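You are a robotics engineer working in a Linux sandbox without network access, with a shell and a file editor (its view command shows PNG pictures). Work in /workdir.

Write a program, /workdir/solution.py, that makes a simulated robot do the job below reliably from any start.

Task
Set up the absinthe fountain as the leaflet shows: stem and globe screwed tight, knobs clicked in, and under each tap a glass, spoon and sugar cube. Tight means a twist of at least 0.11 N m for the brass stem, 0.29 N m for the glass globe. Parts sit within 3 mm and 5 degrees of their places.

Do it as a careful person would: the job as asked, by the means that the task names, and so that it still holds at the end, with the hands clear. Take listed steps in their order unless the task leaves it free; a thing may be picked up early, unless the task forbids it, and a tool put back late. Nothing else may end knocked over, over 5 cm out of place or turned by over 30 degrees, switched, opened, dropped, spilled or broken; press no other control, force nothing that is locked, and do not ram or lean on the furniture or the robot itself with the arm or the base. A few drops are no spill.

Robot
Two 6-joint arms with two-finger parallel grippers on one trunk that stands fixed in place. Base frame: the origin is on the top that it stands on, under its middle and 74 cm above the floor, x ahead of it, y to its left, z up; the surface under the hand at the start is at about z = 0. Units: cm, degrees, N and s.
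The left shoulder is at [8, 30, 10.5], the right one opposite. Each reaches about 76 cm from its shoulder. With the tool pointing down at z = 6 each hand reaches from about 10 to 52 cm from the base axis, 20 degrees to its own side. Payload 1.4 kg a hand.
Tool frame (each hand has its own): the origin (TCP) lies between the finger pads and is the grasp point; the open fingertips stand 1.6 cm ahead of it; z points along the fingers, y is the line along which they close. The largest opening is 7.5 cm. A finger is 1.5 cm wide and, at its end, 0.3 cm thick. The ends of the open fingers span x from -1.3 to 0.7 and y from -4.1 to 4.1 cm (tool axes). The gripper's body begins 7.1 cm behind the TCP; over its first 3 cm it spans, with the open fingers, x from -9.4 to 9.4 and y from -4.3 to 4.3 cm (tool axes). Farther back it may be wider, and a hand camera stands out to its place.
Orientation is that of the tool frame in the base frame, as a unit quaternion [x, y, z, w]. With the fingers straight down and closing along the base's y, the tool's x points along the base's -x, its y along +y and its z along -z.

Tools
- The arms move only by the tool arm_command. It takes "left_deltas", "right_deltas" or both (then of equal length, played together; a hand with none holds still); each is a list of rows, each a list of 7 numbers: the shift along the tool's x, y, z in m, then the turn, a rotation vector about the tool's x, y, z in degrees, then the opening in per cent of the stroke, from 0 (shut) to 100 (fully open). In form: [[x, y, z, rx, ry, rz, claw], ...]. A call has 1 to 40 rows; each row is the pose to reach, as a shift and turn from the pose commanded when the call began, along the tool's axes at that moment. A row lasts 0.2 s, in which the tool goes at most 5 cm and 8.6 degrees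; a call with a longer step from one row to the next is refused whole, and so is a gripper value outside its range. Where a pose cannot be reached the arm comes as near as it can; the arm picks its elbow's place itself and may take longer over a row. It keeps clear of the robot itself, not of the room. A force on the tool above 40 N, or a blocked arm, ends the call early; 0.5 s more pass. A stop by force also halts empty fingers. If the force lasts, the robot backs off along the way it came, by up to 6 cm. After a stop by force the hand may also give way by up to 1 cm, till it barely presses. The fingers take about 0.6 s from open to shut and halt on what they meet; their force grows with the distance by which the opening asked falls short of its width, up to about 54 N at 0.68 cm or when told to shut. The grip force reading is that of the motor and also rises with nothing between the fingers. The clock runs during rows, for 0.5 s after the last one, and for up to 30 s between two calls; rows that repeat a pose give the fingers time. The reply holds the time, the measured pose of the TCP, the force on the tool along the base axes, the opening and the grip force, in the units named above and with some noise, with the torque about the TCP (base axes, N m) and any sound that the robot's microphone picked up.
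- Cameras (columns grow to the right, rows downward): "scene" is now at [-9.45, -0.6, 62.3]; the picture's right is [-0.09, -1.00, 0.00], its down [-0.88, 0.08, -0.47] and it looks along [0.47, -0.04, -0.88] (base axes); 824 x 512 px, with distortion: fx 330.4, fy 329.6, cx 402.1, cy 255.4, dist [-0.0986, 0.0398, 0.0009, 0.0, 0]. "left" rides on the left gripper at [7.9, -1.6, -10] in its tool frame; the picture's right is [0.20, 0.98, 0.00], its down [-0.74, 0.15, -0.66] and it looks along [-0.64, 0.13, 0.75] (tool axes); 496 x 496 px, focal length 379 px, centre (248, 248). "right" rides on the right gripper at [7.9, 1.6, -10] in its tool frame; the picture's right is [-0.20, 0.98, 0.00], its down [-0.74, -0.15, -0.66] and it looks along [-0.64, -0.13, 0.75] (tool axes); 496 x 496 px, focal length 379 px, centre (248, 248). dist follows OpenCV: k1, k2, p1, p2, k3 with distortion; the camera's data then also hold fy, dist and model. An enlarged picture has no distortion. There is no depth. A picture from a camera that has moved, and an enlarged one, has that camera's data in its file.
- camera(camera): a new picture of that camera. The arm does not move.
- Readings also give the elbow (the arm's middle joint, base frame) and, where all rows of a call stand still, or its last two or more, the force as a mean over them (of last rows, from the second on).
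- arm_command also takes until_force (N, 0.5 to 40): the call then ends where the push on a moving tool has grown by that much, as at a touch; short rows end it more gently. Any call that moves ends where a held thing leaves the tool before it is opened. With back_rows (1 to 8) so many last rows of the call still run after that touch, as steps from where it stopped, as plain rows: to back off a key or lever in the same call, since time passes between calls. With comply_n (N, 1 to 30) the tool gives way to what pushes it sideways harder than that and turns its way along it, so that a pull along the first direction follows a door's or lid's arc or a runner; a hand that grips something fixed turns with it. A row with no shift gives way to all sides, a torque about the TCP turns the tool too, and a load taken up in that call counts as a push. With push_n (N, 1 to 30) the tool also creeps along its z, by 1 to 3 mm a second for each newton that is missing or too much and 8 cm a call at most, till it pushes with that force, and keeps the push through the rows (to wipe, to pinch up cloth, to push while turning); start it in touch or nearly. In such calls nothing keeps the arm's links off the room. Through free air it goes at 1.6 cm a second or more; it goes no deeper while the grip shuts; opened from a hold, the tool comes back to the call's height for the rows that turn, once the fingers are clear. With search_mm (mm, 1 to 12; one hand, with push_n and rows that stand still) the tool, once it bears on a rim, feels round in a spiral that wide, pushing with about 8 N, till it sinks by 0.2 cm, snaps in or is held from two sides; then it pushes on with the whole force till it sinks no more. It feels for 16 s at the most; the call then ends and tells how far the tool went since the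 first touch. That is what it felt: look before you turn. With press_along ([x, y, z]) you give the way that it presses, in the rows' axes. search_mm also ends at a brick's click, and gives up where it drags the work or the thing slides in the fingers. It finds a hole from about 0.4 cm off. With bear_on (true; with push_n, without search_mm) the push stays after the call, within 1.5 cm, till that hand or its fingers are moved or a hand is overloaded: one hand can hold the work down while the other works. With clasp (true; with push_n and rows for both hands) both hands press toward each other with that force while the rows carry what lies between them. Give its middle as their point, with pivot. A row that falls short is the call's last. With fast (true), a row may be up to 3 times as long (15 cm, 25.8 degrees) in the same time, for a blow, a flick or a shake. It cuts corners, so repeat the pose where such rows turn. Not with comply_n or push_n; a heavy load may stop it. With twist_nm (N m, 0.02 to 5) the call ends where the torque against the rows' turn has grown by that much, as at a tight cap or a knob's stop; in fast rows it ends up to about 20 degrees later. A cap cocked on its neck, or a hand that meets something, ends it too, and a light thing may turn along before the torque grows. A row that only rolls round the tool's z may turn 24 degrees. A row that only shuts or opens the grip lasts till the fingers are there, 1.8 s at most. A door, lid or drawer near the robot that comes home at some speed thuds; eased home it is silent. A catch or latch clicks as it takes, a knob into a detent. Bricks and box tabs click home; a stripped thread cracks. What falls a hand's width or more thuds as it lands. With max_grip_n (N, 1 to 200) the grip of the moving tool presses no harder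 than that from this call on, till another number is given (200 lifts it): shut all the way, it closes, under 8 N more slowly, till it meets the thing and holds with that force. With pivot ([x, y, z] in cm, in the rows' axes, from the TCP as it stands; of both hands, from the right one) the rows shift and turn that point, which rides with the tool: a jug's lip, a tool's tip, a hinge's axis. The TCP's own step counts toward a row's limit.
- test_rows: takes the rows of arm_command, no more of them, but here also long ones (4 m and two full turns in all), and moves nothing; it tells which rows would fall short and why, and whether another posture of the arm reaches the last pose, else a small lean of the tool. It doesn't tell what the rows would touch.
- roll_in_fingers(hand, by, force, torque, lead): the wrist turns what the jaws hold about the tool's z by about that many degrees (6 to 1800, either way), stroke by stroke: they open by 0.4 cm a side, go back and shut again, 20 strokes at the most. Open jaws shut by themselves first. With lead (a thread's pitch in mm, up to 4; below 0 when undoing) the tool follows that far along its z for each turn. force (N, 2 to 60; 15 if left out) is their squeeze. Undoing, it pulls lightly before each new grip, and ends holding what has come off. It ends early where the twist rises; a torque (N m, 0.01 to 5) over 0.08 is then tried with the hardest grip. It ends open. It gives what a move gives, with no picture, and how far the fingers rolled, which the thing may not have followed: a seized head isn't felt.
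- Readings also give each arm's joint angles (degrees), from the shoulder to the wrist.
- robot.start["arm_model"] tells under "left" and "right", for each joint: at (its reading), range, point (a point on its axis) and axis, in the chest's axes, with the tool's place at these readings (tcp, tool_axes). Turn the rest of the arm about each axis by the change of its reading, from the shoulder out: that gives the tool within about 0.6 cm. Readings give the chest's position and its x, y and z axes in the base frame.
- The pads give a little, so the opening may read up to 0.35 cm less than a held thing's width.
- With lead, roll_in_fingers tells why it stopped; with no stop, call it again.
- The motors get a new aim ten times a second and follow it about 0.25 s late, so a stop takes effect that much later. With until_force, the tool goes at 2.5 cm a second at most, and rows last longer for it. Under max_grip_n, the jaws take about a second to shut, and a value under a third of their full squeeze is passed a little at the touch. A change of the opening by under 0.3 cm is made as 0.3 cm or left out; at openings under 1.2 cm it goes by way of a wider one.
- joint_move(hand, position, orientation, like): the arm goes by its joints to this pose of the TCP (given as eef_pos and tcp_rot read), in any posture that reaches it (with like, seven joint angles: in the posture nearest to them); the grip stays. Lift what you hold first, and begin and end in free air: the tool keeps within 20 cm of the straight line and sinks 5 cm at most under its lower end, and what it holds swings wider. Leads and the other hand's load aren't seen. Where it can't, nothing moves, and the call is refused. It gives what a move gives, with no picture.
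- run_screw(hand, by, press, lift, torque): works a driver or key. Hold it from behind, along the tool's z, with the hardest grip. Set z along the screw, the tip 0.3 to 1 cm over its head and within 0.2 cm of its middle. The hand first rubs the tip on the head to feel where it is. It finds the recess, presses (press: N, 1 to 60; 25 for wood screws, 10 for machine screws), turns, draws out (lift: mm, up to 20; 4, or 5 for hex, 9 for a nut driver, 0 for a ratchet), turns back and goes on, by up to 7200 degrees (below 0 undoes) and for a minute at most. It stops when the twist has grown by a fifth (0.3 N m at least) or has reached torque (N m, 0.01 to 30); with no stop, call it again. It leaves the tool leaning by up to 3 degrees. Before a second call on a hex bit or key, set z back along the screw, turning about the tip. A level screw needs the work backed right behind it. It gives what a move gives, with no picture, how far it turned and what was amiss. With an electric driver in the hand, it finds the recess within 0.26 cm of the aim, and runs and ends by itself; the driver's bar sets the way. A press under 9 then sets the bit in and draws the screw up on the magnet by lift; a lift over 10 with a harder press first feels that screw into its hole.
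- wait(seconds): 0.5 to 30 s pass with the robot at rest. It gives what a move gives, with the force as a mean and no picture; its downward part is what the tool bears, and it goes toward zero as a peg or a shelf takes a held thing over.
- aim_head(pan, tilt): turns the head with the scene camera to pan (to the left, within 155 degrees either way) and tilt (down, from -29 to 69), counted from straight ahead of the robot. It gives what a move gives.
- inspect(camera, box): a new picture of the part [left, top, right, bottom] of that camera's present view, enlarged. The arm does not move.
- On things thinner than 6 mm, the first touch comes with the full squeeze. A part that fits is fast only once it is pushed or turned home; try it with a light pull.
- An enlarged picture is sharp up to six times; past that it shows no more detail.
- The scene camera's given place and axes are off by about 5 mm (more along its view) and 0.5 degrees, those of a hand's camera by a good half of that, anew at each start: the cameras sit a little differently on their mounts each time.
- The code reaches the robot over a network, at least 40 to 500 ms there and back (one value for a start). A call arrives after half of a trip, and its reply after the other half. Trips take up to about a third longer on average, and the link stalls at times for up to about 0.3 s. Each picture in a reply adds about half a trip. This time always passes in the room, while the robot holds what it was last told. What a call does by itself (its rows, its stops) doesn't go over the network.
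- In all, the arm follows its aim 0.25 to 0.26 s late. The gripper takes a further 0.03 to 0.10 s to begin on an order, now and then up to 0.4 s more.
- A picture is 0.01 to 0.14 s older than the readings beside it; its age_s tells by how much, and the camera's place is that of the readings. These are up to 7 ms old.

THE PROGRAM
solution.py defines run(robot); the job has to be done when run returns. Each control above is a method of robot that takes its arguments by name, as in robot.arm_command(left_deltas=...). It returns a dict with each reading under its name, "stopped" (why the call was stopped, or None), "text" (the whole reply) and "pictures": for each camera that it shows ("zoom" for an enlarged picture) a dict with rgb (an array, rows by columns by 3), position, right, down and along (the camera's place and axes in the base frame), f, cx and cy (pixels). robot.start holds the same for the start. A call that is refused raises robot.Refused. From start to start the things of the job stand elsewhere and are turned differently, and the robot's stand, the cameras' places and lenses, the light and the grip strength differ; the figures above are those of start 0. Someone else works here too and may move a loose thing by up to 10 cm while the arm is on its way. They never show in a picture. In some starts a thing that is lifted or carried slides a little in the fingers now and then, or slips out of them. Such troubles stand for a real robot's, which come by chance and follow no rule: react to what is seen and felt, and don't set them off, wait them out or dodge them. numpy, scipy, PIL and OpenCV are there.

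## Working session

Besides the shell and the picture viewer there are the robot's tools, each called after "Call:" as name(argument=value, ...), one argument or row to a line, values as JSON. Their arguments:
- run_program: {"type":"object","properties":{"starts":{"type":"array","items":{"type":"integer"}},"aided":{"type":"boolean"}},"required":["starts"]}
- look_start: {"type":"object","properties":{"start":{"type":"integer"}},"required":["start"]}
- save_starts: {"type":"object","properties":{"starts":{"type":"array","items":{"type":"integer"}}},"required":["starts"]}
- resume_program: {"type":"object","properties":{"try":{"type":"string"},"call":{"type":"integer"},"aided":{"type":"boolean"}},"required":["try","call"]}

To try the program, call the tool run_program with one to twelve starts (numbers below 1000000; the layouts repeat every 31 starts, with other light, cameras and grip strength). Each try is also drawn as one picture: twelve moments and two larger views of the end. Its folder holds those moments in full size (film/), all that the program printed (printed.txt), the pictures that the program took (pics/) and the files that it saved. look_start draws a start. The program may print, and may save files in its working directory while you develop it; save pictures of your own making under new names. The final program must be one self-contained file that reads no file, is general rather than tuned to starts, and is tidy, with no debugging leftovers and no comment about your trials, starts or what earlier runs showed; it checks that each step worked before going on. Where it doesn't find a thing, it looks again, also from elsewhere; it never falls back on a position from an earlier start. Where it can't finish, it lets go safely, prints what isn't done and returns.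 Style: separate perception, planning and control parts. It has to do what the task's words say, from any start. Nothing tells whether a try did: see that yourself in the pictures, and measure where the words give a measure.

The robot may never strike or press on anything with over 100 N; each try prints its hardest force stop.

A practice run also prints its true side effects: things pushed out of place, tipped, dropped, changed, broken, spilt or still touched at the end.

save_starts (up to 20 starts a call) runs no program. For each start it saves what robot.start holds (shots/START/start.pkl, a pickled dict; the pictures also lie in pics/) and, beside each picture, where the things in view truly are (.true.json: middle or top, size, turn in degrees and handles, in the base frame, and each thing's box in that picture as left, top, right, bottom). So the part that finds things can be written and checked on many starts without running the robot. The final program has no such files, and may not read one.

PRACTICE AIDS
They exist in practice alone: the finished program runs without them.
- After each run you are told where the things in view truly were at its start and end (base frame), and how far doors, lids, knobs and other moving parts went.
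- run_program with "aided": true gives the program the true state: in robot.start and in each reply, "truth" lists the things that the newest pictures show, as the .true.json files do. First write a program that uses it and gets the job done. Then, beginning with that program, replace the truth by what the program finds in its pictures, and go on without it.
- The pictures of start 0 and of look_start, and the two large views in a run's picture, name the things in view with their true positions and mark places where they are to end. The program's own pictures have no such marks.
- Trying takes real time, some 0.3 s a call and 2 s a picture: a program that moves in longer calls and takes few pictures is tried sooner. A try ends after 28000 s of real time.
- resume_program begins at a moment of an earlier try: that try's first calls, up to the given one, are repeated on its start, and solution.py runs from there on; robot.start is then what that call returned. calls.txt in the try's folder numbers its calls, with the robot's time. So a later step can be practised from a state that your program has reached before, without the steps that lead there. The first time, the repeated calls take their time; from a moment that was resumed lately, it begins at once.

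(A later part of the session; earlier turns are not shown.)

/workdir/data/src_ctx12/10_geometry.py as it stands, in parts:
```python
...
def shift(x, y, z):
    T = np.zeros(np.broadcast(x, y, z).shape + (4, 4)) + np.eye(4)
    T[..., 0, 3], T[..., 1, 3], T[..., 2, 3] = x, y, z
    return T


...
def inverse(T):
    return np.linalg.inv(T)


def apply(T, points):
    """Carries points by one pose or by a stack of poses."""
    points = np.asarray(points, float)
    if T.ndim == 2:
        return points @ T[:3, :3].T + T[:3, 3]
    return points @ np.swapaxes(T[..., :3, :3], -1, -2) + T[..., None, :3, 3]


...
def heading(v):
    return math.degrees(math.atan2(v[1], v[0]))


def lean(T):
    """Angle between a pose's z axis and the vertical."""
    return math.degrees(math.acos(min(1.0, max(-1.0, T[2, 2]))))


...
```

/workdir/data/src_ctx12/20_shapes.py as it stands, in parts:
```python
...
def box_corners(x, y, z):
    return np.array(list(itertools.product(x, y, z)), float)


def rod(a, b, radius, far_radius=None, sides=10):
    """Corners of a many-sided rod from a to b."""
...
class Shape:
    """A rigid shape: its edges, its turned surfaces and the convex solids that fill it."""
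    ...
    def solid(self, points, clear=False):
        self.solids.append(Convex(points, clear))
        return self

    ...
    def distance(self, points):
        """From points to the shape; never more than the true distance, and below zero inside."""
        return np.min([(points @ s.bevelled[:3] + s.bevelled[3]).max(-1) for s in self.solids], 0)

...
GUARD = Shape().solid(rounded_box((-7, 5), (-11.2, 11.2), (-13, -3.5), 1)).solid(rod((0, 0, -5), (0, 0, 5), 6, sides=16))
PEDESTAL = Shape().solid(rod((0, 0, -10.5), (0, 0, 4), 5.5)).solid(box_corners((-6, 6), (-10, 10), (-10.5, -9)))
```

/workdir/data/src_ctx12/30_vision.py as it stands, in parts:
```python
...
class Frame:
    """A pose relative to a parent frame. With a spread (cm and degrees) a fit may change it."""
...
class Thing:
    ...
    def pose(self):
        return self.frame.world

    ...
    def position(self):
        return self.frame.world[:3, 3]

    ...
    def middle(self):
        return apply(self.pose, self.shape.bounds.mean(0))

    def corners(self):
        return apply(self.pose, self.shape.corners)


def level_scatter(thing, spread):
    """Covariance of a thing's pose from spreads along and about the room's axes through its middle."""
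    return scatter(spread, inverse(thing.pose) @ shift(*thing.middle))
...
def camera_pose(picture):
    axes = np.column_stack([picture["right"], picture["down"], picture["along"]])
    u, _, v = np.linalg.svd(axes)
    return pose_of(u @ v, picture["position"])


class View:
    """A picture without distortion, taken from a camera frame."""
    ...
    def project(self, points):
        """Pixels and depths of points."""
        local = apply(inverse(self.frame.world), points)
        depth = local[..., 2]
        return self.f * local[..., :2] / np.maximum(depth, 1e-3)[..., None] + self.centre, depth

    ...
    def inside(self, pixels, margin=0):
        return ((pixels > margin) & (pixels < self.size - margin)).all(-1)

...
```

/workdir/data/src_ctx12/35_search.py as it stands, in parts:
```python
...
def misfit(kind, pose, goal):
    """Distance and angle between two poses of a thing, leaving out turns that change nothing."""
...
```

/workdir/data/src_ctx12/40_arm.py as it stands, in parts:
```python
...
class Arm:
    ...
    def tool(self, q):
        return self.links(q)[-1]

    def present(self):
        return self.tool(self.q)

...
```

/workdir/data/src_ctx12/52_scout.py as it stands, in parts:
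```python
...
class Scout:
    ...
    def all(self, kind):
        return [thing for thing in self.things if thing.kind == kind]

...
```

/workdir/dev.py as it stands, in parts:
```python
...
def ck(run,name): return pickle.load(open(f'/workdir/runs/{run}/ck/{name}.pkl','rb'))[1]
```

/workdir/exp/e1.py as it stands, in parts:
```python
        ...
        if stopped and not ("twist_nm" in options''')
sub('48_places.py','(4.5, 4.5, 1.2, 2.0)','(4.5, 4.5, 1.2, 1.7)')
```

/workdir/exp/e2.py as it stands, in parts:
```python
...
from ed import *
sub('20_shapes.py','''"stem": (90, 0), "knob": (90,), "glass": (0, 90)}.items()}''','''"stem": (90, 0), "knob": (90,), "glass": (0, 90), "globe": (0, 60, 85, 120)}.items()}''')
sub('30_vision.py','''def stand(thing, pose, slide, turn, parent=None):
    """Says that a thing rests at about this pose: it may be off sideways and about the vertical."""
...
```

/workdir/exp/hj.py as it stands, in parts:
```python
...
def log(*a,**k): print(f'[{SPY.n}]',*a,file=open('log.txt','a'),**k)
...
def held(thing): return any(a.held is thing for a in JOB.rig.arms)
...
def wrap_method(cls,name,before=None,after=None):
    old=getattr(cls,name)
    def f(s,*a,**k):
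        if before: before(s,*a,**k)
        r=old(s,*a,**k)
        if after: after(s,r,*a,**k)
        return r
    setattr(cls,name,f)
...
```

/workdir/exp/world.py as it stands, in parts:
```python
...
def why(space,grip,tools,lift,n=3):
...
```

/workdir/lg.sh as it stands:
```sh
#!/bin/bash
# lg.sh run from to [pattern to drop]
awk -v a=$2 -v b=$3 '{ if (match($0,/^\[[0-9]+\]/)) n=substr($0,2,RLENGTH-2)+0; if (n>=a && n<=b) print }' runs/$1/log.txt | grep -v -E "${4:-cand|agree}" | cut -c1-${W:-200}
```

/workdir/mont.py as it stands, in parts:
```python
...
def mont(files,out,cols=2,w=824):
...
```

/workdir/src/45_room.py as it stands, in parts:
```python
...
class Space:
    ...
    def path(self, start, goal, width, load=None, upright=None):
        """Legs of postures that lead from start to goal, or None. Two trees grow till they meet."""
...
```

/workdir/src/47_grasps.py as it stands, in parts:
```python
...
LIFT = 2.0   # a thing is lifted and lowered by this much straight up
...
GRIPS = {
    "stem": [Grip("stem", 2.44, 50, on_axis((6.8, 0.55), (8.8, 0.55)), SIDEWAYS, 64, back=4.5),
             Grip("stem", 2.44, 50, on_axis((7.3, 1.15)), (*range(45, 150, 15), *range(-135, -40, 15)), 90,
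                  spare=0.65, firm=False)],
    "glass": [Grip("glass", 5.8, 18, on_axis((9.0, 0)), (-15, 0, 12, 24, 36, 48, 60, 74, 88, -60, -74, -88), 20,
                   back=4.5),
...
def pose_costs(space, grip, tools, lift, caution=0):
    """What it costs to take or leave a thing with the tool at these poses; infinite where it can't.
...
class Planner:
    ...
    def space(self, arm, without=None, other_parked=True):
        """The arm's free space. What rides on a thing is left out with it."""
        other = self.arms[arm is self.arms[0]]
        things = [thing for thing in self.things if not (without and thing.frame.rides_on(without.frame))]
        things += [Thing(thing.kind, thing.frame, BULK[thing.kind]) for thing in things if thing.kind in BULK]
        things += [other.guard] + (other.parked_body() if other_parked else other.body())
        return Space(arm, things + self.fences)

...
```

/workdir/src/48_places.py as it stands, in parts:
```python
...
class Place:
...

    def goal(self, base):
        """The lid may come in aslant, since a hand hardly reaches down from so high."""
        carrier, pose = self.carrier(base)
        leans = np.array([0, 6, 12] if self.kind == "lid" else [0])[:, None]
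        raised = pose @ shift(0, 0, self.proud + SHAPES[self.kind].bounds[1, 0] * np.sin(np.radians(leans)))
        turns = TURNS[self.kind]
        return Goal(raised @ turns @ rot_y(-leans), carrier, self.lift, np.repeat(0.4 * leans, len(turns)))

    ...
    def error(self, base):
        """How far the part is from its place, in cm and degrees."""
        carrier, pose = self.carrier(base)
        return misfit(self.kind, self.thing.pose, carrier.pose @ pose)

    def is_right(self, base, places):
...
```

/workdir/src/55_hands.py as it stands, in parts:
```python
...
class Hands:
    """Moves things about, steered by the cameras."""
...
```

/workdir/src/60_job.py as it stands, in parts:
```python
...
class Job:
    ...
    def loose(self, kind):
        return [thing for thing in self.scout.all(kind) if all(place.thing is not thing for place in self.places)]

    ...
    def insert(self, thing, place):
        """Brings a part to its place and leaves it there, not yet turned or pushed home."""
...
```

View /workdir/runs/056_start26/film.png

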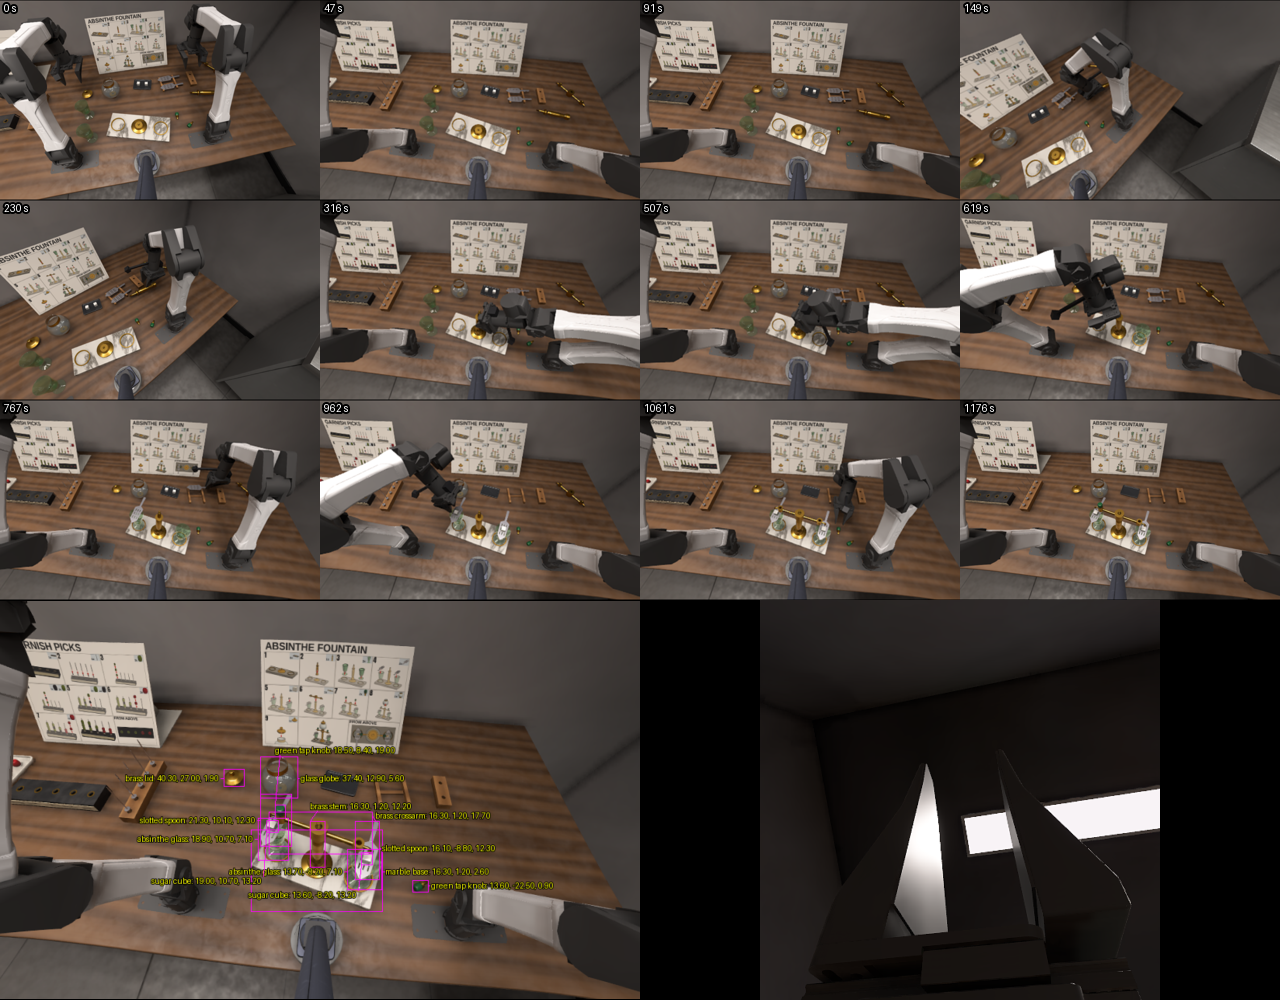

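```bash
cd /workdir; cat > /tmp/e3.py <<'E'
import sys; sys.path.insert(0,'exp'); from ed import *
sub('30_vision.py','''    def corners(self):
        return apply(self.pose, self.shape.corners)
''','''    def corners(self):
        return apply(self.pose, self.shape.corners)

    def holds(self, point):
        return self.shape.distance(apply(inverse(self.pose), point[None]))[0] < 0.3
''')
E
python /tmp/e3.py; python build.py exp/hj.py; cat > exp/k26.py <<'E'
import sys; sys.path.insert(0,'/workdir/exp')
from world import *
for name in ('0067','0558'):
    J=ck('056_start26',name); J=J[1] if isinstance(J,tuple) else J
    print(name,J.stagings,[ (k.middle.round(1),heading(k.pose[:3,2])) for k in J.loose('knob')])
    k=min(J.loose('knob'),key=lambda k:k.middle[0])
    for arm in J.rig.arms:
        sp=J.planner.space(arm,k)
        for g in GRIPS['knob']:
            print(arm.name,[np.isfinite(pose_costs(sp,g,k.pose@g.poses,LIFT,c)).sum() for c in (1,0,-1)])
            why(sp,g,k.pose@g.poses,LIFT,2)
E
./py exp/k26.py
```

```text
0067 4 [(array([ 19. , -17.2,   0.9]), -7.373243261441316), (array([ 13.7, -22.3,   0.9]), 122.0156820968774)]
left [np.int64(0), np.int64(0), np.int64(0)]
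     left (22, 21) room 16.1 [-0.36  0.88  1.44] [-72.  57.  49.  59.  27. -19.] own -0.36 []
     left (21, 21) room 46.0 [-0.45  0.86  1.05] [-73.  42.  77.  33.  22. -25.] own -0.45 []
left [np.int64(0), np.int64(0), np.int64(0)]
     left (6, 2) room 17.7 [-0.31  1.03  1.  ] [-75.  55.  50.  62.  12. -49.] own -0.08 [(np.float64(-0.3), 'pedestal')]
     left (6, 3) room 27.9 [-0.38  1.07  1.51] [-71.  52.  59.  53.  22. -49.] own -0.38 []
left [np.int64(0), np.int64(0), np.int64(0)]
     left (4, 1) room 27.7 [-0.19  1.03  1.74] [-71.  52.  61.  54.  46.  71.] own 0.17 [(np.float64(-0.2), 'pedestal')]
     left (0, 6) room 25.9 [-0.19  1.06  1.78] [-72.  52.  58.  56.  43.  71.] own 0.18 [(np.float64(-0.2), 'pedestal')]
right [np.int64(0), np.int64(0), np.int64(0)]
     right (24, 20) room 14.5 [-0.3   0.89  1.68] [  9.  -4. 144.  66. -10.  68.] own -0.30 []
     right (17, 3) room 10.1 [-0.33  0.56  1.34] [ 57.   5. 133.  71.  -8. -68.] own -0.33 []
right [np.int64(0), np.int64(0), np.int64(0)]
     right (2, 2) room 13.8 [-0.19  1.05  2.12] [ 20.   6. 137.  67.  -7.  49.] own -0.19 []
     right (6, 2) room 15.1 [-0.31  1.03  1.  ] [ 40. -11. 141.  65.   7.  68.] own -0.31 []
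right [np.int64(0), np.int64(0), np.int64(0)]
     right (5, 8) room 7.8 [-0.35  1.02  1.53] [ 38.  25. 124.  73.  -3.   5.] own -0.35 []
     right (3, 5) room 8.8 [-0.36  1.02  1.77] [ 38.  23. 125.  72.  -3.   5.] own -0.36 []
0558 0 [(array([ 13.7, -22.3,   0.9]), 122.0156820968774)]
left [np.int64(0), np.int64(0), np.int64(0)]
     left (21, 20) room 37.8 [-0.5   0.73 -0.16] [-76.  44.  70.  42.  12. -24.] own -0.20 [(np.float64(-0.5), 'pedestal')]
     left (8, 20) room 37.7 [-0.71  0.71 -0.08] [-76.  45.  70.  41.  12. -24.] own -0.41 [(np.float64(-0.7), 'pedestal')]
left [np.int64(0), np.int64(0), np.int64(0)]
     left (6, 2) room 16.4 [-0.31  1.03  1.  ] [-75.  55.  50.  62.  12. -49.] own -0.08 [(np.float64(-0.3), 'pedestal')]
     left (6, 3) room 27.5 [-0.38  1.07  1.51] [-71.  52.  59.  53.  22. -49.] own -0.38 []
left [np.int64(0), np.int64(0), np.int64(0)]
     left (4, 1) room 27.7 [-0.19  1.03  1.79] [-71.  52.  61.  54.  46.  71.] own 0.17 [(np.float64(-0.2), 'pedestal')]
     left (0, 6) room 25.9 [-0.19  1.06  1.72] [-72.  52.  58.  56.  43.  71.] own 0.18 [(np.float64(-0.2), 'pedestal')]
right [np.int64(0), np.int64(0), np.int64(0)]
     right (24, 20) room 14.5 [-0.3   0.89  1.68] [  9.  -4. 144.  66. -10.  68.] own -0.30 []
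     right (25, 20) room 15.1 [-0.36  0.95  1.99] [ -2.   6. 144.  65. -17.  56.] own -0.36 []
right [np.int64(0), np.int64(0), np.int64(0)]
     right (2, 2) room 13.8 [-0.19  1.05  2.12] [ 20.   6. 137.  67.  -7.  49.] own -0.19 []
     right (6, 2) room 15.1 [-0.31  1.03  1.  ] [ 40. -11. 141.  65.   7.  68.] own -0.31 []
right [np.int64(0), np.int64(0), np.int64(0)]
     right (5, 8) room 7.8 [-0.35  0.31  1.54] [ 38.  25. 124.  73.  -3.   5.] own -0.35 []
     right (3, 5) room 8.8 [-0.36  0.3   1.44] [ 38.  23. 125.  72.  -3.   5.] own -0.36 []
```

```bash
cd /workdir; cat > exp/plate.py <<'E'
import sys,json,glob; sys.path.insert(0,'/workdir/exp')
from world import *
R='/workdir/runs/056_start26'
print(sorted(glob.glob(R+'/pics/*'))[:40])
E
./py exp/plate.py | tr ',' '\n' | head -30; R=runs/056_start26; ls $R/fits | head -20 | tr '\n' ' '; sed -n '/^class View/,/^class Frame\|^def /p' src/30_vision.py | head -70
```

```text
['/workdir/runs/056_start26/pics/000_left.json'
 '/workdir/runs/056_start26/pics/000_left.png'
 '/workdir/runs/056_start26/pics/000_right.json'
 '/workdir/runs/056_start26/pics/000_right.png'
 '/workdir/runs/056_start26/pics/000_scene.json'
 '/workdir/runs/056_start26/pics/000_scene.png'
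 '/workdir/runs/056_start26/pics/008_scene.json'
 '/workdir/runs/056_start26/pics/008_scene.png'
 '/workdir/runs/056_start26/pics/009_zoom.json'
 '/workdir/runs/056_start26/pics/009_zoom.png'
 '/workdir/runs/056_start26/pics/011_scene.json'
 '/workdir/runs/056_start26/pics/011_scene.png'
 '/workdir/runs/056_start26/pics/012_zoom.json'
 '/workdir/runs/056_start26/pics/012_zoom.png'
 '/workdir/runs/056_start26/pics/013_zoom.json'
 '/workdir/runs/056_start26/pics/013_zoom.png'
 '/workdir/runs/056_start26/pics/014_zoom.json'
 '/workdir/runs/056_start26/pics/014_zoom.png'
 '/workdir/runs/056_start26/pics/016_zoom.json'
 '/workdir/runs/056_start26/pics/016_zoom.png'
 '/workdir/runs/056_start26/pics/017_zoom.json'
 '/workdir/runs/056_start26/pics/017_zoom.png'
 '/workdir/runs/056_start26/pics/018_zoom.json'
 '/workdir/runs/056_start26/pics/018_zoom.png'
 '/workdir/runs/056_start26/pics/019_zoom.json'
 '/workdir/runs/056_start26/pics/019_zoom.png'
 '/workdir/runs/056_start26/pics/020_zoom.json'
 '/workdir/runs/056_start26/pics/020_zoom.png'
 '/workdir/runs/056_start26/pics/022_zoom.json'
 '/workdir/runs/056_start26/pics/022_zoom.png'
0010.jpg 0022.jpg 0036.jpg 0038.jpg 0041.jpg 0043.jpg 0045.jpg 0054.jpg 0061.jpg 0067.jpg 0074.jpg 0077.jpg 0089.jpg 0096.jpg 0101.jpg 0108.jpg 0120.jpg 0130.jpg 0133.jpg 0140.jpg class View:
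    """A picture without distortion, taken from a camera frame."""

    def __init__(self, picture, frame, blockers=()):
        self.frame, self.blockers = frame, list(blockers)
        self.rgb = np.ascontiguousarray(picture["rgb"])
        self.f, self.centre = float(picture["f"]), np.array([picture["cx"], picture["cy"]], float)
        self.size = np.array(self.rgb.shape[1::-1])
        self._blurred, self._slopes = {}, {}

    def blurred(self, sigma):
        if sigma not in self._blurred:
            self._blurred[sigma] = cv2.GaussianBlur(self.rgb.astype(np.float32), (0, 0), sigma)
        return self._blurred[sigma]

    def detach(self):
        """Leaves the view where it is when its camera moves on."""
        self.frame = Frame(self.frame.world, (0.08, 0.15))
        self.blockers = [Thing(thing.kind, Frame(thing.pose), thing.shape) for thing in self.blockers]
        return self

    def project(self, points):
        """Pixels and depths of points."""
        local = apply(inverse(self.frame.world), points)
        depth = local[..., 2]
        return self.f * local[..., :2] / np.maximum(depth, 1e-3)[..., None] + self.centre, depth

    def pixel_rates(self, points):
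        """How the pixels of points change as the points move: one 2x3 matrix a point."""
        pixels, depth = self.project(points)
        axes = self.frame.world[:3, :3].T
        rates = self.f * axes[:2] - (pixels - self.centre)[:, :, None] * axes[2]
        return rates / np.maximum(depth, 1e-3)[:, None, None]

    def inside(self, pixels, margin=0):
        return ((pixels > margin) & (pixels < self.size - margin)).all(-1)

    def on_level(self, pixels, height):
        """Where the rays through pixels meet a level plane."""
        T = self.frame.world
        flat = (np.asarray(pixels, float) - self.centre) / self.f
        rays = np.concatenate([flat, np.ones(flat.shape[:-1] + (1,))], -1) @ T[:3, :3].T
        return T[:3, 3] + rays * (height - T[2, 3]) / np.minimum(rays[..., 2:], -1e-3)

    def sample(self, image, pixels):
        spots = (pixels - 0.5).astype(np.float32)
        return cv2.remap(image, spots[..., 0], spots[..., 1], cv2.INTER_LINEAR,
                         borderMode=cv2.BORDER_REPLICATE)

    def slopes(self, tint, sigma):
        """Gradient of a tint across the picture, squashed to lengths under one."""
        if (tint, sigma) not in self._slopes:
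            weights = TINT_TABLE[tint] if TINT_TABLE[tint].any() else np.full(3, 0.33)
            level = np.log(self.blurred(1.0) + 20) @ weights.astype(np.float32)
            slope = np.dstack([cv2.Sobel(level, cv2.CV_32F, *d, scale=1 / 8) for d in ((1, 0), (0, 1))])
            length = np.sqrt((slope * slope).sum(2, keepdims=True))
            slope *= length / (length * length + 0.022 ** 2)
            slope = cv2.GaussianBlur(slope, (0, 0), sigma) * (0.6 + 0.45 * sigma)
            self._slopes[tint, sigma] = slope / np.maximum(1, norm(slope))[..., None]
        return self._slopes[tint, sigma]

    def edge_strength(self, pixels, normals, tints, sigma):
        """How well the picture shows edges with these outward normals at these pixels."""
        strength = np.zeros(pixels.shape[:-1], np.float32)
        for tint in np.unique(tints):
            chosen = tints == tint
            slope = self.sample(self.slopes(tint, sigma), pixels[:, chosen])
            across = -(slope * normals[..., chosen, :]).sum(-1)
            lengthwise = np.abs(slope[..., 0] * normals[..., chosen, 1]
                                - slope[..., 1] * normals[..., chosen, 0])
```

```bash
cd /workdir; cat > exp/plate.py <<'E'
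import sys,json,glob; sys.path.insert(0,'/workdir/exp')
from world import *
R='/workdir/runs/056_start26'
J=ck('056_start26','0067'); J=J[1] if isinstance(J,tuple) else J
def load(f):
    d=json.load(open(f)); d['rgb']=cv2.imread(f[:-4]+'png')[...,::-1]; return d
out=[]
for f in sorted(glob.glob(R+'/pics/*.json')):
    d=json.load(open(f))
    if 'dist' in d: continue
    d=load(f); T=camera_pose(d)
    if T[2,3]>55 and T[0,3]<0: T=T@J.rig.head_error
    v=View(d,Frame(T)); p,z=v.project(np.array([[13.7,-22.3,0.9],[9,-22,0]]))
    if v.inside(p,30).all() and (z>0).all(): out.append((v.f/z[0],f,v,p[0]))
out.sort(key=lambda o:-o[0]); print([(round(o[0],1),o[1][-14:]) for o in out[:12]])
ims=[]
for s,f,v,p in out[:4]:
    k=900/(30*s); M=np.array([[k,0,450-k*p[0]],[0,k,350-k*p[1]]]); im=cv2.warpAffine(v.rgb,M,(900,700),flags=cv2.INTER_CUBIC)
    im=(255*(im/255.)**0.6).astype(np.uint8)
    for z in (0,1.5):
        c=v.project(np.array([[0,-20,z],[12,-20,z],[12,-40,z],[0,-40,z]]))[0]@M[:,:2].T+M[:,2]
        cv2.polylines(im,[c.astype(np.int32)],True,(255,255,0) if z else (0,255,255),1)
    ims.append(im)
mont(ims,'/workdir/t.png',2,900)
E
./py exp/plate.py
```

```text
[(np.float64(31.7), '/558_zoom.json'), (np.float64(31.2), '/551_zoom.json'), (np.float64(12.4), '095_right.json'), (np.float64(10.4), '053_right.json'), (np.float64(8.6), '/590_left.json'), (np.float64(8.6), '/310_left.json'), (np.float64(8.5), '/338_left.json'), (np.float64(8.5), '/341_left.json'), (np.float64(8.4), '/603_left.json'), (np.float64(8.4), '/331_left.json'), (np.float64(8.3), '/306_left.json'), (np.float64(8.2), '/312_left.json')]
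```

View /workdir/t.png

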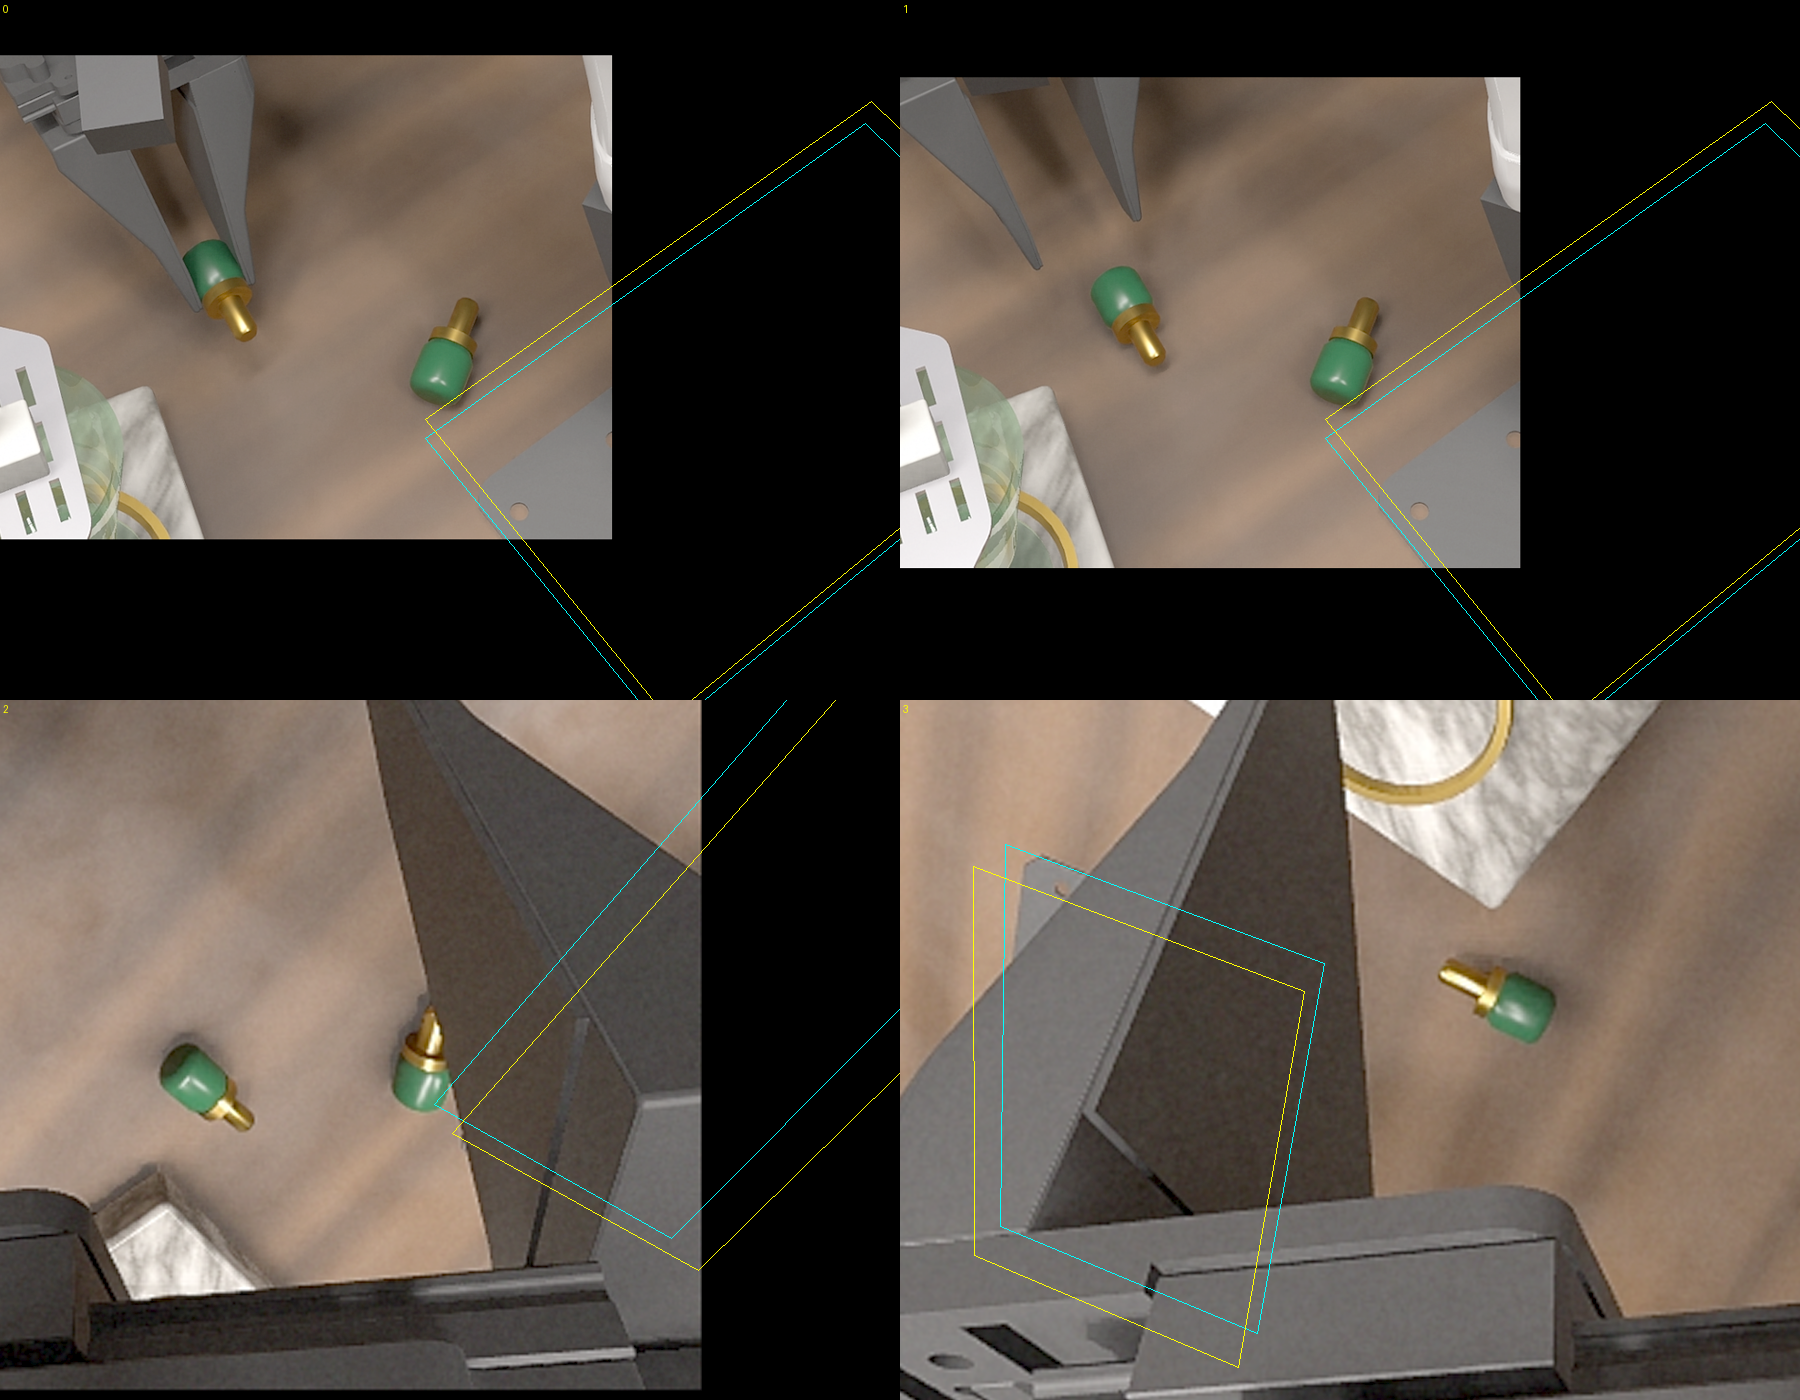

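```bash
cd /workdir; cat > /tmp/e4.py <<'E'
import sys; sys.path.insert(0,'exp'); from ed import *
sub('20_shapes.py','''PEDESTAL = Shape().solid(rod((0, 0, -10.5), (0, 0, 4), 5.5)).solid(box_corners((-6, 6), (-10, 10), (-10.5, -9)))''','''PEDESTAL = Shape().solid(rod((0, 0, -10.5), (0, 0, 4), 5.5))''')
E
python /tmp/e4.py; grep -n pedestal src/*.py | cut -c1-170; python build.py exp/hj.py; cat > exp/k26.py <<'E'
import sys; sys.path.insert(0,'/workdir/exp')
from world import *
for name in ('0067','0558'):
    J=ck('056_start26',name); J=J[1] if isinstance(J,tuple) else J
    for a in J.rig.arms: a.pedestal.shape=PEDESTAL
    print(name,J.stagings,[ (k.middle.round(1),heading(k.pose[:3,2])) for k in J.loose('knob')])
    k=min(J.loose('knob'),key=lambda k:k.middle[0])
    for arm in J.rig.arms:
        sp=J.planner.space(arm,k)
        for g in GRIPS['knob']:
            print(arm.name,[int(np.isfinite(pose_costs(sp,g,k.pose@g.poses,LIFT,c)).sum()) for c in (1,0,-1)])
            why(sp,g,k.pose@g.poses,LIFT,2)
E
./py exp/k26.py; ls exp; grep -l -i "guard\|test_rows" exp/*.py
```

```text
src/40_arm.py:64:        self.pedestal = Thing("pedestal", Frame(self.foot), PEDESTAL)
src/40_arm.py:155:        return hand + links + [self.pedestal]
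src/45_room.py:82:        result[good] = np.min([distances(self.things + [self.arm.pedestal, self.arm.guard], hand, radii),
src/47_grasps.py:188:        blockers += [each.pedestal for each in self.arms]
src/47_grasps.py:232:            others, margin = others + [POLE] + [arm.pedestal for arm in self.arms], 2.5
0067 4 [(array([ 19. , -17.2,   0.9]), -7.373243261441316), (array([ 13.7, -22.3,   0.9]), 122.0156820968774)]
left [0, 0, 0]
     left (21, 20) room 38.4 [-0.2   0.73  0.57] [-76.  44.  70.  42.  12. -24.] own -0.20 []
     left (22, 21) room 16.1 [-0.36  0.88  1.44] [-72.  57.  49.  59.  27. -19.] own -0.36 []
left [0, 0, 0]
     left (6, 2) room 17.7 [-0.08  1.03  1.  ] [-75.  55.  50.  62.  12. -49.] own -0.08 []
     left (7, 2) room 18.2 [-0.24  0.14  0.73] [-76.  54.  51.  58.  20.   8.] own -0.24 []
left [4, 8, 9]
     left (3, 4) room 16.6 [0.39 0.99 1.4 ] [ -68.   54.   60.   60.   29. -101.] own 0.39 []
     left (5, 7) room 17.0 [0.38 0.99 1.36] [ -67.   54.   61.   59.   31. -101.] own 0.38 []
right [0, 0, 5]
     right (23, 19) room 10.7 [0.22 0.47 0.84] [ 21. -22. 149.  65.  -3.  79.] own 0.22 []
     right (24, 19) room 12.7 [0.15 0.42 0.88] [  5. -14. 149.  63. -13.  63.] own 0.15 []
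right [0, 2, 3]
     right (2, 0) room 14.2 [0.46 0.77 1.17] [ 17. -17. 147.  60. -10.  44.] own 0.46 []
     right (2, 1) room 17.4 [0.13 1.01 1.64] [ 19.  -5. 142.  63.  -8.  47.] own 0.13 []
right [3, 4, 6]
     right (3, 4) room 13.4 [0.39 0.68 1.54] [ 38.  12. 130.  68.  -3.   6.] own 0.39 []
     right (5, 7) room 12.5 [0.38 0.82 1.71] [ 38.  14. 129.  68.  -3.   6.] own 0.38 []
0558 0 [(array([ 13.7, -22.3,   0.9]), 122.0156820968774)]
left [0, 0, 0]
     left (21, 20) room 37.8 [-0.2   0.73 -0.16] [-76.  44.  70.  42.  12. -24.] own -0.20 []
     left (8, 20) room 37.7 [-0.41  0.71 -0.08] [-76.  45.  70.  41.  12. -24.] own -0.41 []
left [0, 0, 0]
     left (6, 2) room 16.4 [-0.08  1.03  1.  ] [-75.  55.  50.  62.  12. -49.] own -0.08 []
     left (6, 3) room 27.5 [-0.38  1.07  1.51] [-71.  52.  59.  53.  22. -49.] own -0.38 []
left [0, 7, 8]
     left (3, 4) room 14.7 [0.34 0.7  0.83] [ -68.   54.   60.   60.   29. -101.] own 0.39 [(np.float64(0.3), 'knob')]
     left (5, 7) room 15.1 [0.31 0.7  0.82] [ -67.   54.   61.   59.   31. -101.] own 0.38 [(np.float64(0.4), 'spoon'), (np.float64(0.3), 'knob')]
right [0, 0, 5]
     right (23, 19) room 10.7 [0.22 0.47 0.84] [ 21. -22. 149.  65.  -3.  79.] own 0.22 []
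     right (24, 19) room 12.7 [0.15 0.42 0.88] [  5. -14. 149.  63. -13.  63.] own 0.15 []
right [0, 2, 3]
     right (2, 0) room 14.2 [0.46 0.77 1.17] [ 17. -17. 147.  60. -10.  44.] own 0.46 []
     right (2, 1) room 17.4 [0.13 1.01 1.64] [ 19.  -5. 142.  63.  -8.  47.] own 0.13 []
right [1, 3, 6]
     right (3, 4) room 13.4 [0.39 0.68 1.54] [ 38.  12. 130.  68.  -3.   6.] own 0.39 []
     right (5, 7) room 12.5 [0.36 0.82 1.58] [ 38.  14. 129.  68.  -3.   6.] own 0.38 [(np.float64(0.4), 'spoon')]
body.py
c1.py
c2.py
c3.py
c4.py
c5.py
c6.py
cb.py
cb2.py
cb3.py
d1.py
d2.py
drop.py
e1.py
e10.py
e11.py
e12.py
e13.py
e14.py
e15.py
e16.py
e17.py
e18.py
e19.py
e2.py
e3.py
e4.py
e5.py
e6.py
e7.py
e8.py
e9.py
ed.py
f1.py
f2.py
f3.py
f4.py
f5.py
f6.py
feas1.py
feas2.py
feas3.py
feas4.py
feas5.py
g1.py
g2.py
g3.py
gd.py
gd2.py
gd3.py
gd4.py
gd5.py
gd6.py
h1.py
harness.py
hj.py
k25.py
k26.py
m1.py
m2.py
m3.py
ov.py
plate.py
rev.py
rv.py
rv2.py
shapefit.py
smp.py
stop.py
sv.py
sw.py
sweep.py
t1.py
t2.py
t3.py
t4.py
t5.py
t6.py
v2.py
v3.py
v4.py
v5.py
w1.py
w2.py
why.py
world.py
exp/body.py
exp/gd.py
exp/gd6.py
```

```bash
cd /workdir; grep -n "def misfit" -A12 src/*.py; W=260 ./lg.sh 056_start25 85 165 'cand|agree|park|REVIEW' | awk 'NF>1' | head -70
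```

```text
src/35_search.py:131:def misfit(kind, pose, goal):
src/35_search.py-132-    """Distance and angle between two poses of a thing, leaving out turns that change nothing."""
src/35_search.py-133-    middle = SHAPES[kind].bounds.mean(0)
src/35_search.py-134-    if len(TURNS[kind]) > 4:
src/35_search.py-135-        angle = lean(inverse(goal) @ pose)
src/35_search.py-136-    else:
src/35_search.py-137-        angle = min(gap(pose, goal @ turn)[1] for turn in TURNS[kind])
src/35_search.py-138-    return norm(apply(pose, middle) - apply(goal, middle)), angle
src/35_search.py-139-
src/35_search.py-140-
src/35_search.py-141-def alike(kind, pose, other, distance, angle):
src/35_search.py-142-    apart, turned = misfit(kind, pose, other)
src/35_search.py-143-    return apart < distance and turned < angle
[86]    fit 0.6s stem 0.83/0.84 mv 0.28,0.1; tool [-0.11 -0.    0.01  0.05 -0.25 -0.07]
[89]    width 2.45
[93]    fit 0.1s stem 0.79 mv 0.14,0.2;
[93]    fit 0.6s stem 0.85/0.79 mv 0.15,0.1; tool [ 0.01  0.03 -0.    0.    0.06 -0.04]
[93]     revise stem 0.82 seen 1.38   w 2.45
[93] carry right goal[22.7 10.1  4.4]
[95] line_up right goal[22.7 10.1  4.4] 1.15 
[99]    fit 0.1s stem 0.79 mv 0.26,0.2;
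[99]    fit 0.5s base 0.79/0.84 mv 0.01,0.1; stem 0.67/0.80 mv 0.10,0.1; tool [ 0.26 -0.09 -0.06 -0.06  0.22  0.16]
[99]     revise stem 0.72 seen 1.50   w 2.45
[106]    fit 0.1s stem 0.81 mv 0.57,5.1;
[106]     revise stem 0.82 seen 0.78   w 2.45
[106]    fit 0.6s base 0.76/0.00 mv 0.00,0.0; stem 0.73/0.81 mv 0.47,0.9; tool [ 0.09 -0.22 -0.29  0.17  0.12 -0.83]
[106]     revise stem 0.77 seen 1.57   w 2.45
[107]   ^ at fill>insert>line_up>glide
[107] SETBACK the right hand did not get there
[107] rise right 3.00
[110]    fit 0.2s stem 0.72 mv 0.61,5.5;
[110]     revise stem 0.74 seen 0.77   w 2.45
[110]    fit 0.4s stem 0.80/0.72 mv 0.20,0.3; tool [ 0.03  0.13 -0.07 -0.13  0.01  0.23]
[110]     revise stem 0.78 seen 1.65   w 2.45
[110] carry right goal[ 35.5 -34.7   1.6]
[111] set_down right goal[ 30.  -29.1   1.6]
[111] line_up right goal[ 30.  -29.1   1.6] 0.70  0.40
[115]    fit 0.1s stem 0.75 mv 0.18,0.2;
[115]    fit 0.3s stem 0.84/0.74 mv 0.15,0.4; tool [-0.02 -0.02  0.    0.01 -0.12  0.02]
[115]     revise stem 0.79 seen 1.32   w 2.45
[122]    fit 0.1s stem 0.77 mv 0.05,0.3;
[122]    fit 0.3s stem 0.86/0.77 mv 0.03,0.2; tool [-0.02 -0.02  0.    0.02 -0.18  0.1 ]
[122]     revise stem 0.81 seen 1.24   w 2.45
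[122] lower right goal[ 30.  -29.1   1.6] 0.03
[125] let_go right 
[130]    fit 0.2s base 0.75 mv 0.16,0.1;
[130] == PLACE stem cpu 143
[134] take stem[ 30.  -21.    1.5] right tilt 62 at [-0.5  0.   7.1]
[134] reach stem[ 30.  -21.    1.5] right tilt 62 at [-0.5  0.   7.1] 
[139]    fit 0.6s stem 0.83/0.84 mv 0.18,0.1; tool [-0.09 -0.04  0.11 -0.02 -0.36  0.17]
[142]    width 2.45
[146]    fit 0.1s stem 0.82 mv 0.13,0.1;
[146]    fit 0.3s stem 0.88/0.81 mv 0.13,0.5; tool [-0.02 -0.01 -0.01 -0.01 -0.08  0.06]
[146]     revise stem 0.84 seen 1.00   w 2.45
[146] carry right goal[22.6 10.2  4.4]
[147] line_up right goal[22.6 10.2  4.4] 1.15 
[151]    fit 0.1s stem 0.81 mv 0.39,1.2;
[151]     revise stem 0.82 seen 0.65   w 2.45
[151]    fit 0.5s base 0.79/0.83 mv 0.01,0.0; stem 0.58/0.83 mv 0.28,1.0; tool [ 0.06 -0.07  0.06 -0.03  0.39  0.14]
[151]     revise stem 0.75 seen 0.98   w 2.45
[158]    fit 0.1s stem 0.85 mv 0.73,5.8;
[158]     revise stem 0.85 seen 0.67   w 2.45
[158]    fit 0.5s base 0.83/0.82 mv 0.01,0.0; stem 0.60/0.84 mv 0.34,0.8; tool [ 0.27 -0.05  0.03  0.13  0.59 -0.18]
[158]     revise stem 0.75 seen 1.19   w 2.45
[159]   ^ at fill>insert>line_up>glide
[159] SETBACK the right hand did not get there
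[159] rise right 3.00
[162]    fit 0.1s stem 0.77 mv 1.47,10.8;
[162]     revise stem 0.78 seen 0.75   w 2.45
[162]    fit 0.3s stem 0.72/0.77 mv 0.17,0.6; tool [-0.02  0.11 -0.01 -0.1  -0.25  0.32]
[162]     revise stem 0.76 seen 1.60   w 2.45
[162] == PLACE stem cpu 151
[162] carry right goal[22.6 10.2  4.4]
[163] line_up right goal[22.6 10.2  4.4] 1.15 
[165]    fit 0.1s stem 0.76 mv 0.05,0.2;
[165]    fit 0.4s base 0.72/0.00 mv 0.00,0.0; stem 0.72/0.78 mv 0.23,0.1; tool [-0.08 -0.04  0.16  0.06 -0.   -0.07]
[165]     revise stem 0.77 seen 1.69   w 2.45
```

```bash
cd /workdir; R=runs/056_start25; python - <<E
import cv2,numpy as np
R='$R'
ims=[cv2.imread(f'{R}/fits/{n}.jpg') for n in ('0099','0106','0151','0158','0162','0165')]
M=np.vstack([np.hstack([i[:496,-496:] for i in ims[k:k+3]]) for k in (0,3)])
cv2.imwrite('t.png',M)
E
sed -n 95,110p $R/calls.txt | tr '\n' ';'; sed -n 147,162p $R/calls.txt | tr '\n' ';';  W=260 ./lg.sh 056_start25 163 200 'cand|agree|park|REVIEW' | awk 'NF>1' | head -30
```

```text
95 251.4 s arm_command;96 253.4 s aim_head;97 253.6 s camera;98 253.9 s inspect;99 254.2 s camera;100 257.3 s arm_command;101 258.4 s arm_command;102 259.5 s arm_command;103 260.6 s arm_command;104 261.7 s arm_command;105 261.9 s inspect;106 262.1 s camera;107 266.1 s arm_command;108 268.0 s arm_command;109 268.2 s inspect;110 268.5 s camera;147 329.2 s arm_command;148 331.0 s aim_head;149 331.2 s camera;150 331.5 s inspect;151 331.8 s camera;152 335.3 s arm_command;153 336.4 s arm_command;154 337.5 s arm_command;155 338.6 s arm_command;156 339.7 s arm_command;157 339.9 s inspect;158 340.2 s camera;159 343.8 s arm_command;160 345.7 s arm_command;161 345.9 s inspect;162 346.2 s camera;[163] line_up right goal[22.6 10.2  4.4] 1.15 
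[165]    fit 0.1s stem 0.76 mv 0.05,0.2;
[165]    fit 0.4s base 0.72/0.00 mv 0.00,0.0; stem 0.72/0.78 mv 0.23,0.1; tool [-0.08 -0.04  0.16  0.06 -0.   -0.07]
[165]     revise stem 0.77 seen 1.69   w 2.45
[172]    fit 0.1s stem 0.79 mv 0.07,0.3;
[172]    fit 0.4s base 0.72/0.00 mv 0.00,0.0; stem 0.68/0.79 mv 0.20,0.1; tool [-0.07 -0.05  0.08  0.03 -0.08 -0.08]
[172]     revise stem 0.75 seen 1.70   w 2.45
[172] feel_in right goal[22.6 10.2  4.4] 0.75 0.25
[176]       ease F [-0.2, -1.2, -0.3] M [-0.35, -0.13, 0.01] tcp [22.93  9.58 11.76] yaw -160.5
[176] let_go right
[178] screw stem[22.6 10.2 12.3] 0.30 
[178] reach stem[22.6 10.2 12.3] right tilt 52 at [-0.2  0.2  7. ] 
[181]    fit 0.6s base 0.85/0.83 mv 0.00,0.0; stem 0.70/0.81 mv 0.25,0.1; tool [-0.11 -0.11 -0.08  0.02 -0.04  0.1 ]
[187]    width 2.52
[191]    width 2.48
[195]    width 2.52
[199]    width 2.52
```

View /workdir/t.png

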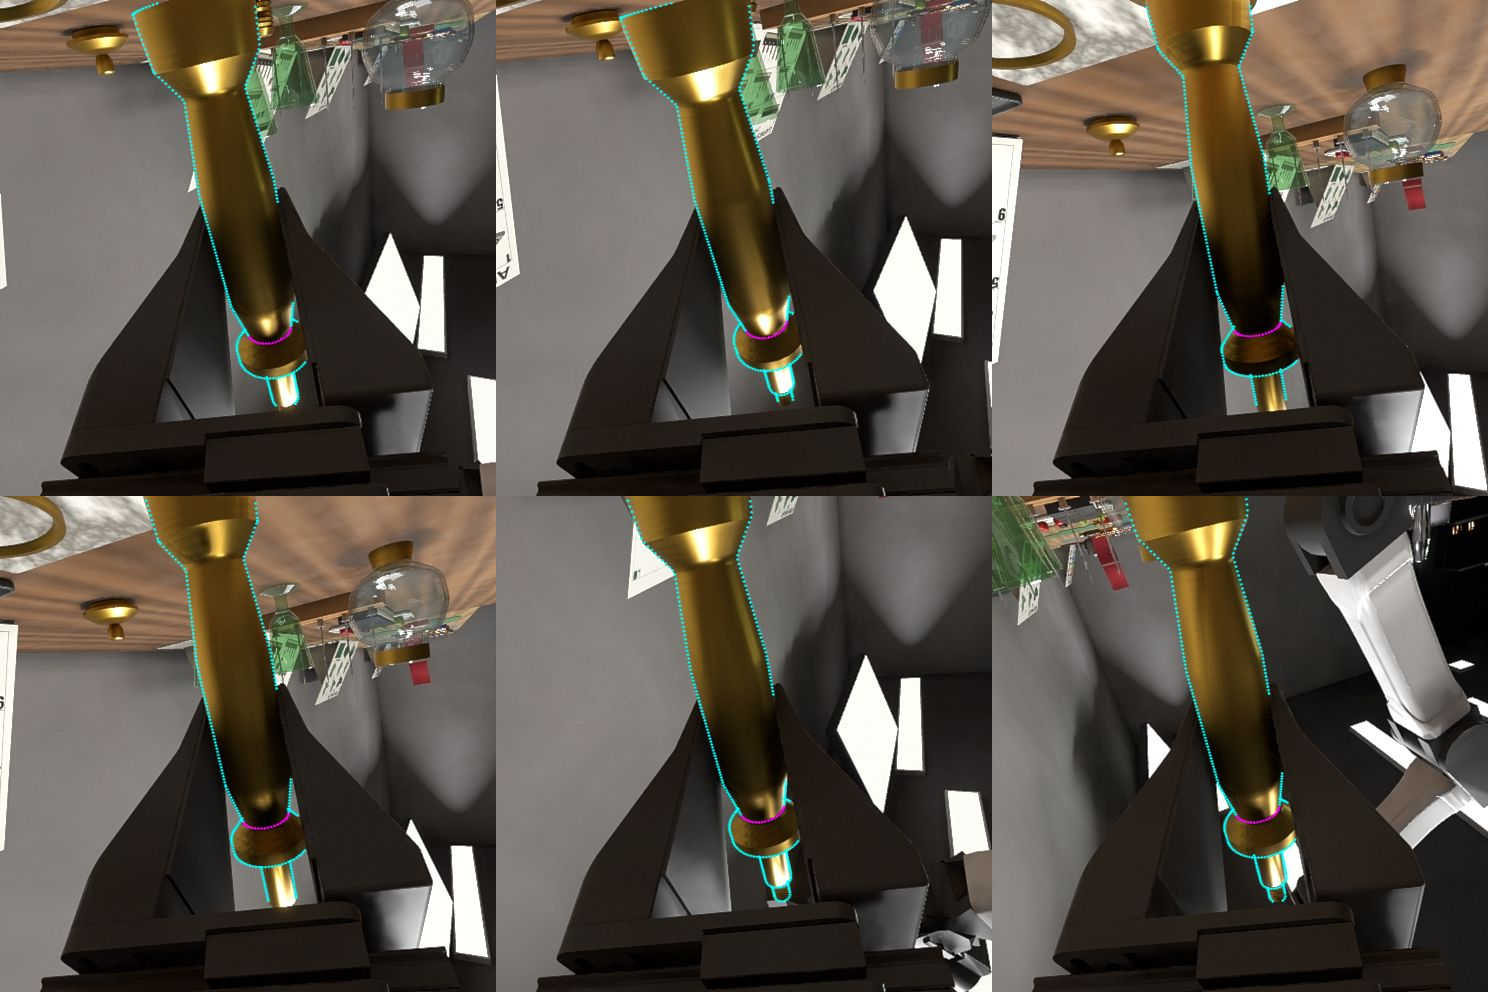

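```bash
cd /workdir; cat > /tmp/e5.py <<'E'
import sys; sys.path.insert(0,'exp'); from ed import *
sub('47_grasps.py','[arm.pedestal for arm in self.arms], 2.5','[arm.guard for arm in self.arms], 2.5')
sub('48_places.py','''    def goal(self, base):
        """The lid may come in aslant, since a hand hardly reaches down from so high."""
        carrier, pose = self.carrier(base)
''','''    def drift(self, base):
        """For a spoon or a cube: how far the part that it lies on stands from its own place."""
        if self.kind not in ("spoon", "cube") or not self.under.thing:
            return np.zeros(3)
        return (inverse(base.pose) @ self.under.thing.pose - self.under.pose)[:3, 3] * [1, 1, 0]

    def goal(self, base):
        """It goes halfway with the drift. The lid may come in aslant, since a hand hardly reaches down from so high."""
        carrier, pose = self.carrier(base)
        pose = shift(*self.drift(base) / 2) @ pose
''')
sub('48_places.py','''        """How far the part is from its place, in cm and degrees."""
        carrier, pose = self.carrier(base)
        return misfit(self.kind, self.thing.pose, carrier.pose @ pose)
''','''        """How far the part is from its place, with the drift or without, in cm and degrees."""
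        carrier, pose = self.carrier(base)
        return max(misfit(self.kind, self.thing.pose, carrier.pose @ shift(*drift) @ pose)
                   for drift in (np.zeros(3), self.drift(base)))
''')
E
python /tmp/e5.py; cat > exp/gl.py <<'E'
def _rows(s,r,arm,postures,*a,**k):
    log('      rows',len(postures),'off',(arm.present()[:3,3]-arm.tool(postures[-1])[:3,3]).round(2),'dq',(arm.q-postures[-1]).round(1),'F',r[arm.name+'_contact_force'],'M',r[arm.name+'_torque'],'held',arm.held and arm.held.position.round(2),arm.held and round(lean(arm.held.pose),1),'q',arm.q.round())
wrap_method(Rig,'rows',None,_rows)
_lu=Hands.line_up; _cnt=[0]
def _feel(s,*a,**k): raise KeyboardInterrupt if False else Exception('stop here')
Hands.feel_in=_feel
E
python build.py exp/hj.py exp/gl.py; echo 056_start25/ck/0130.pkl > resume.txt
```

```text
(no output)
```

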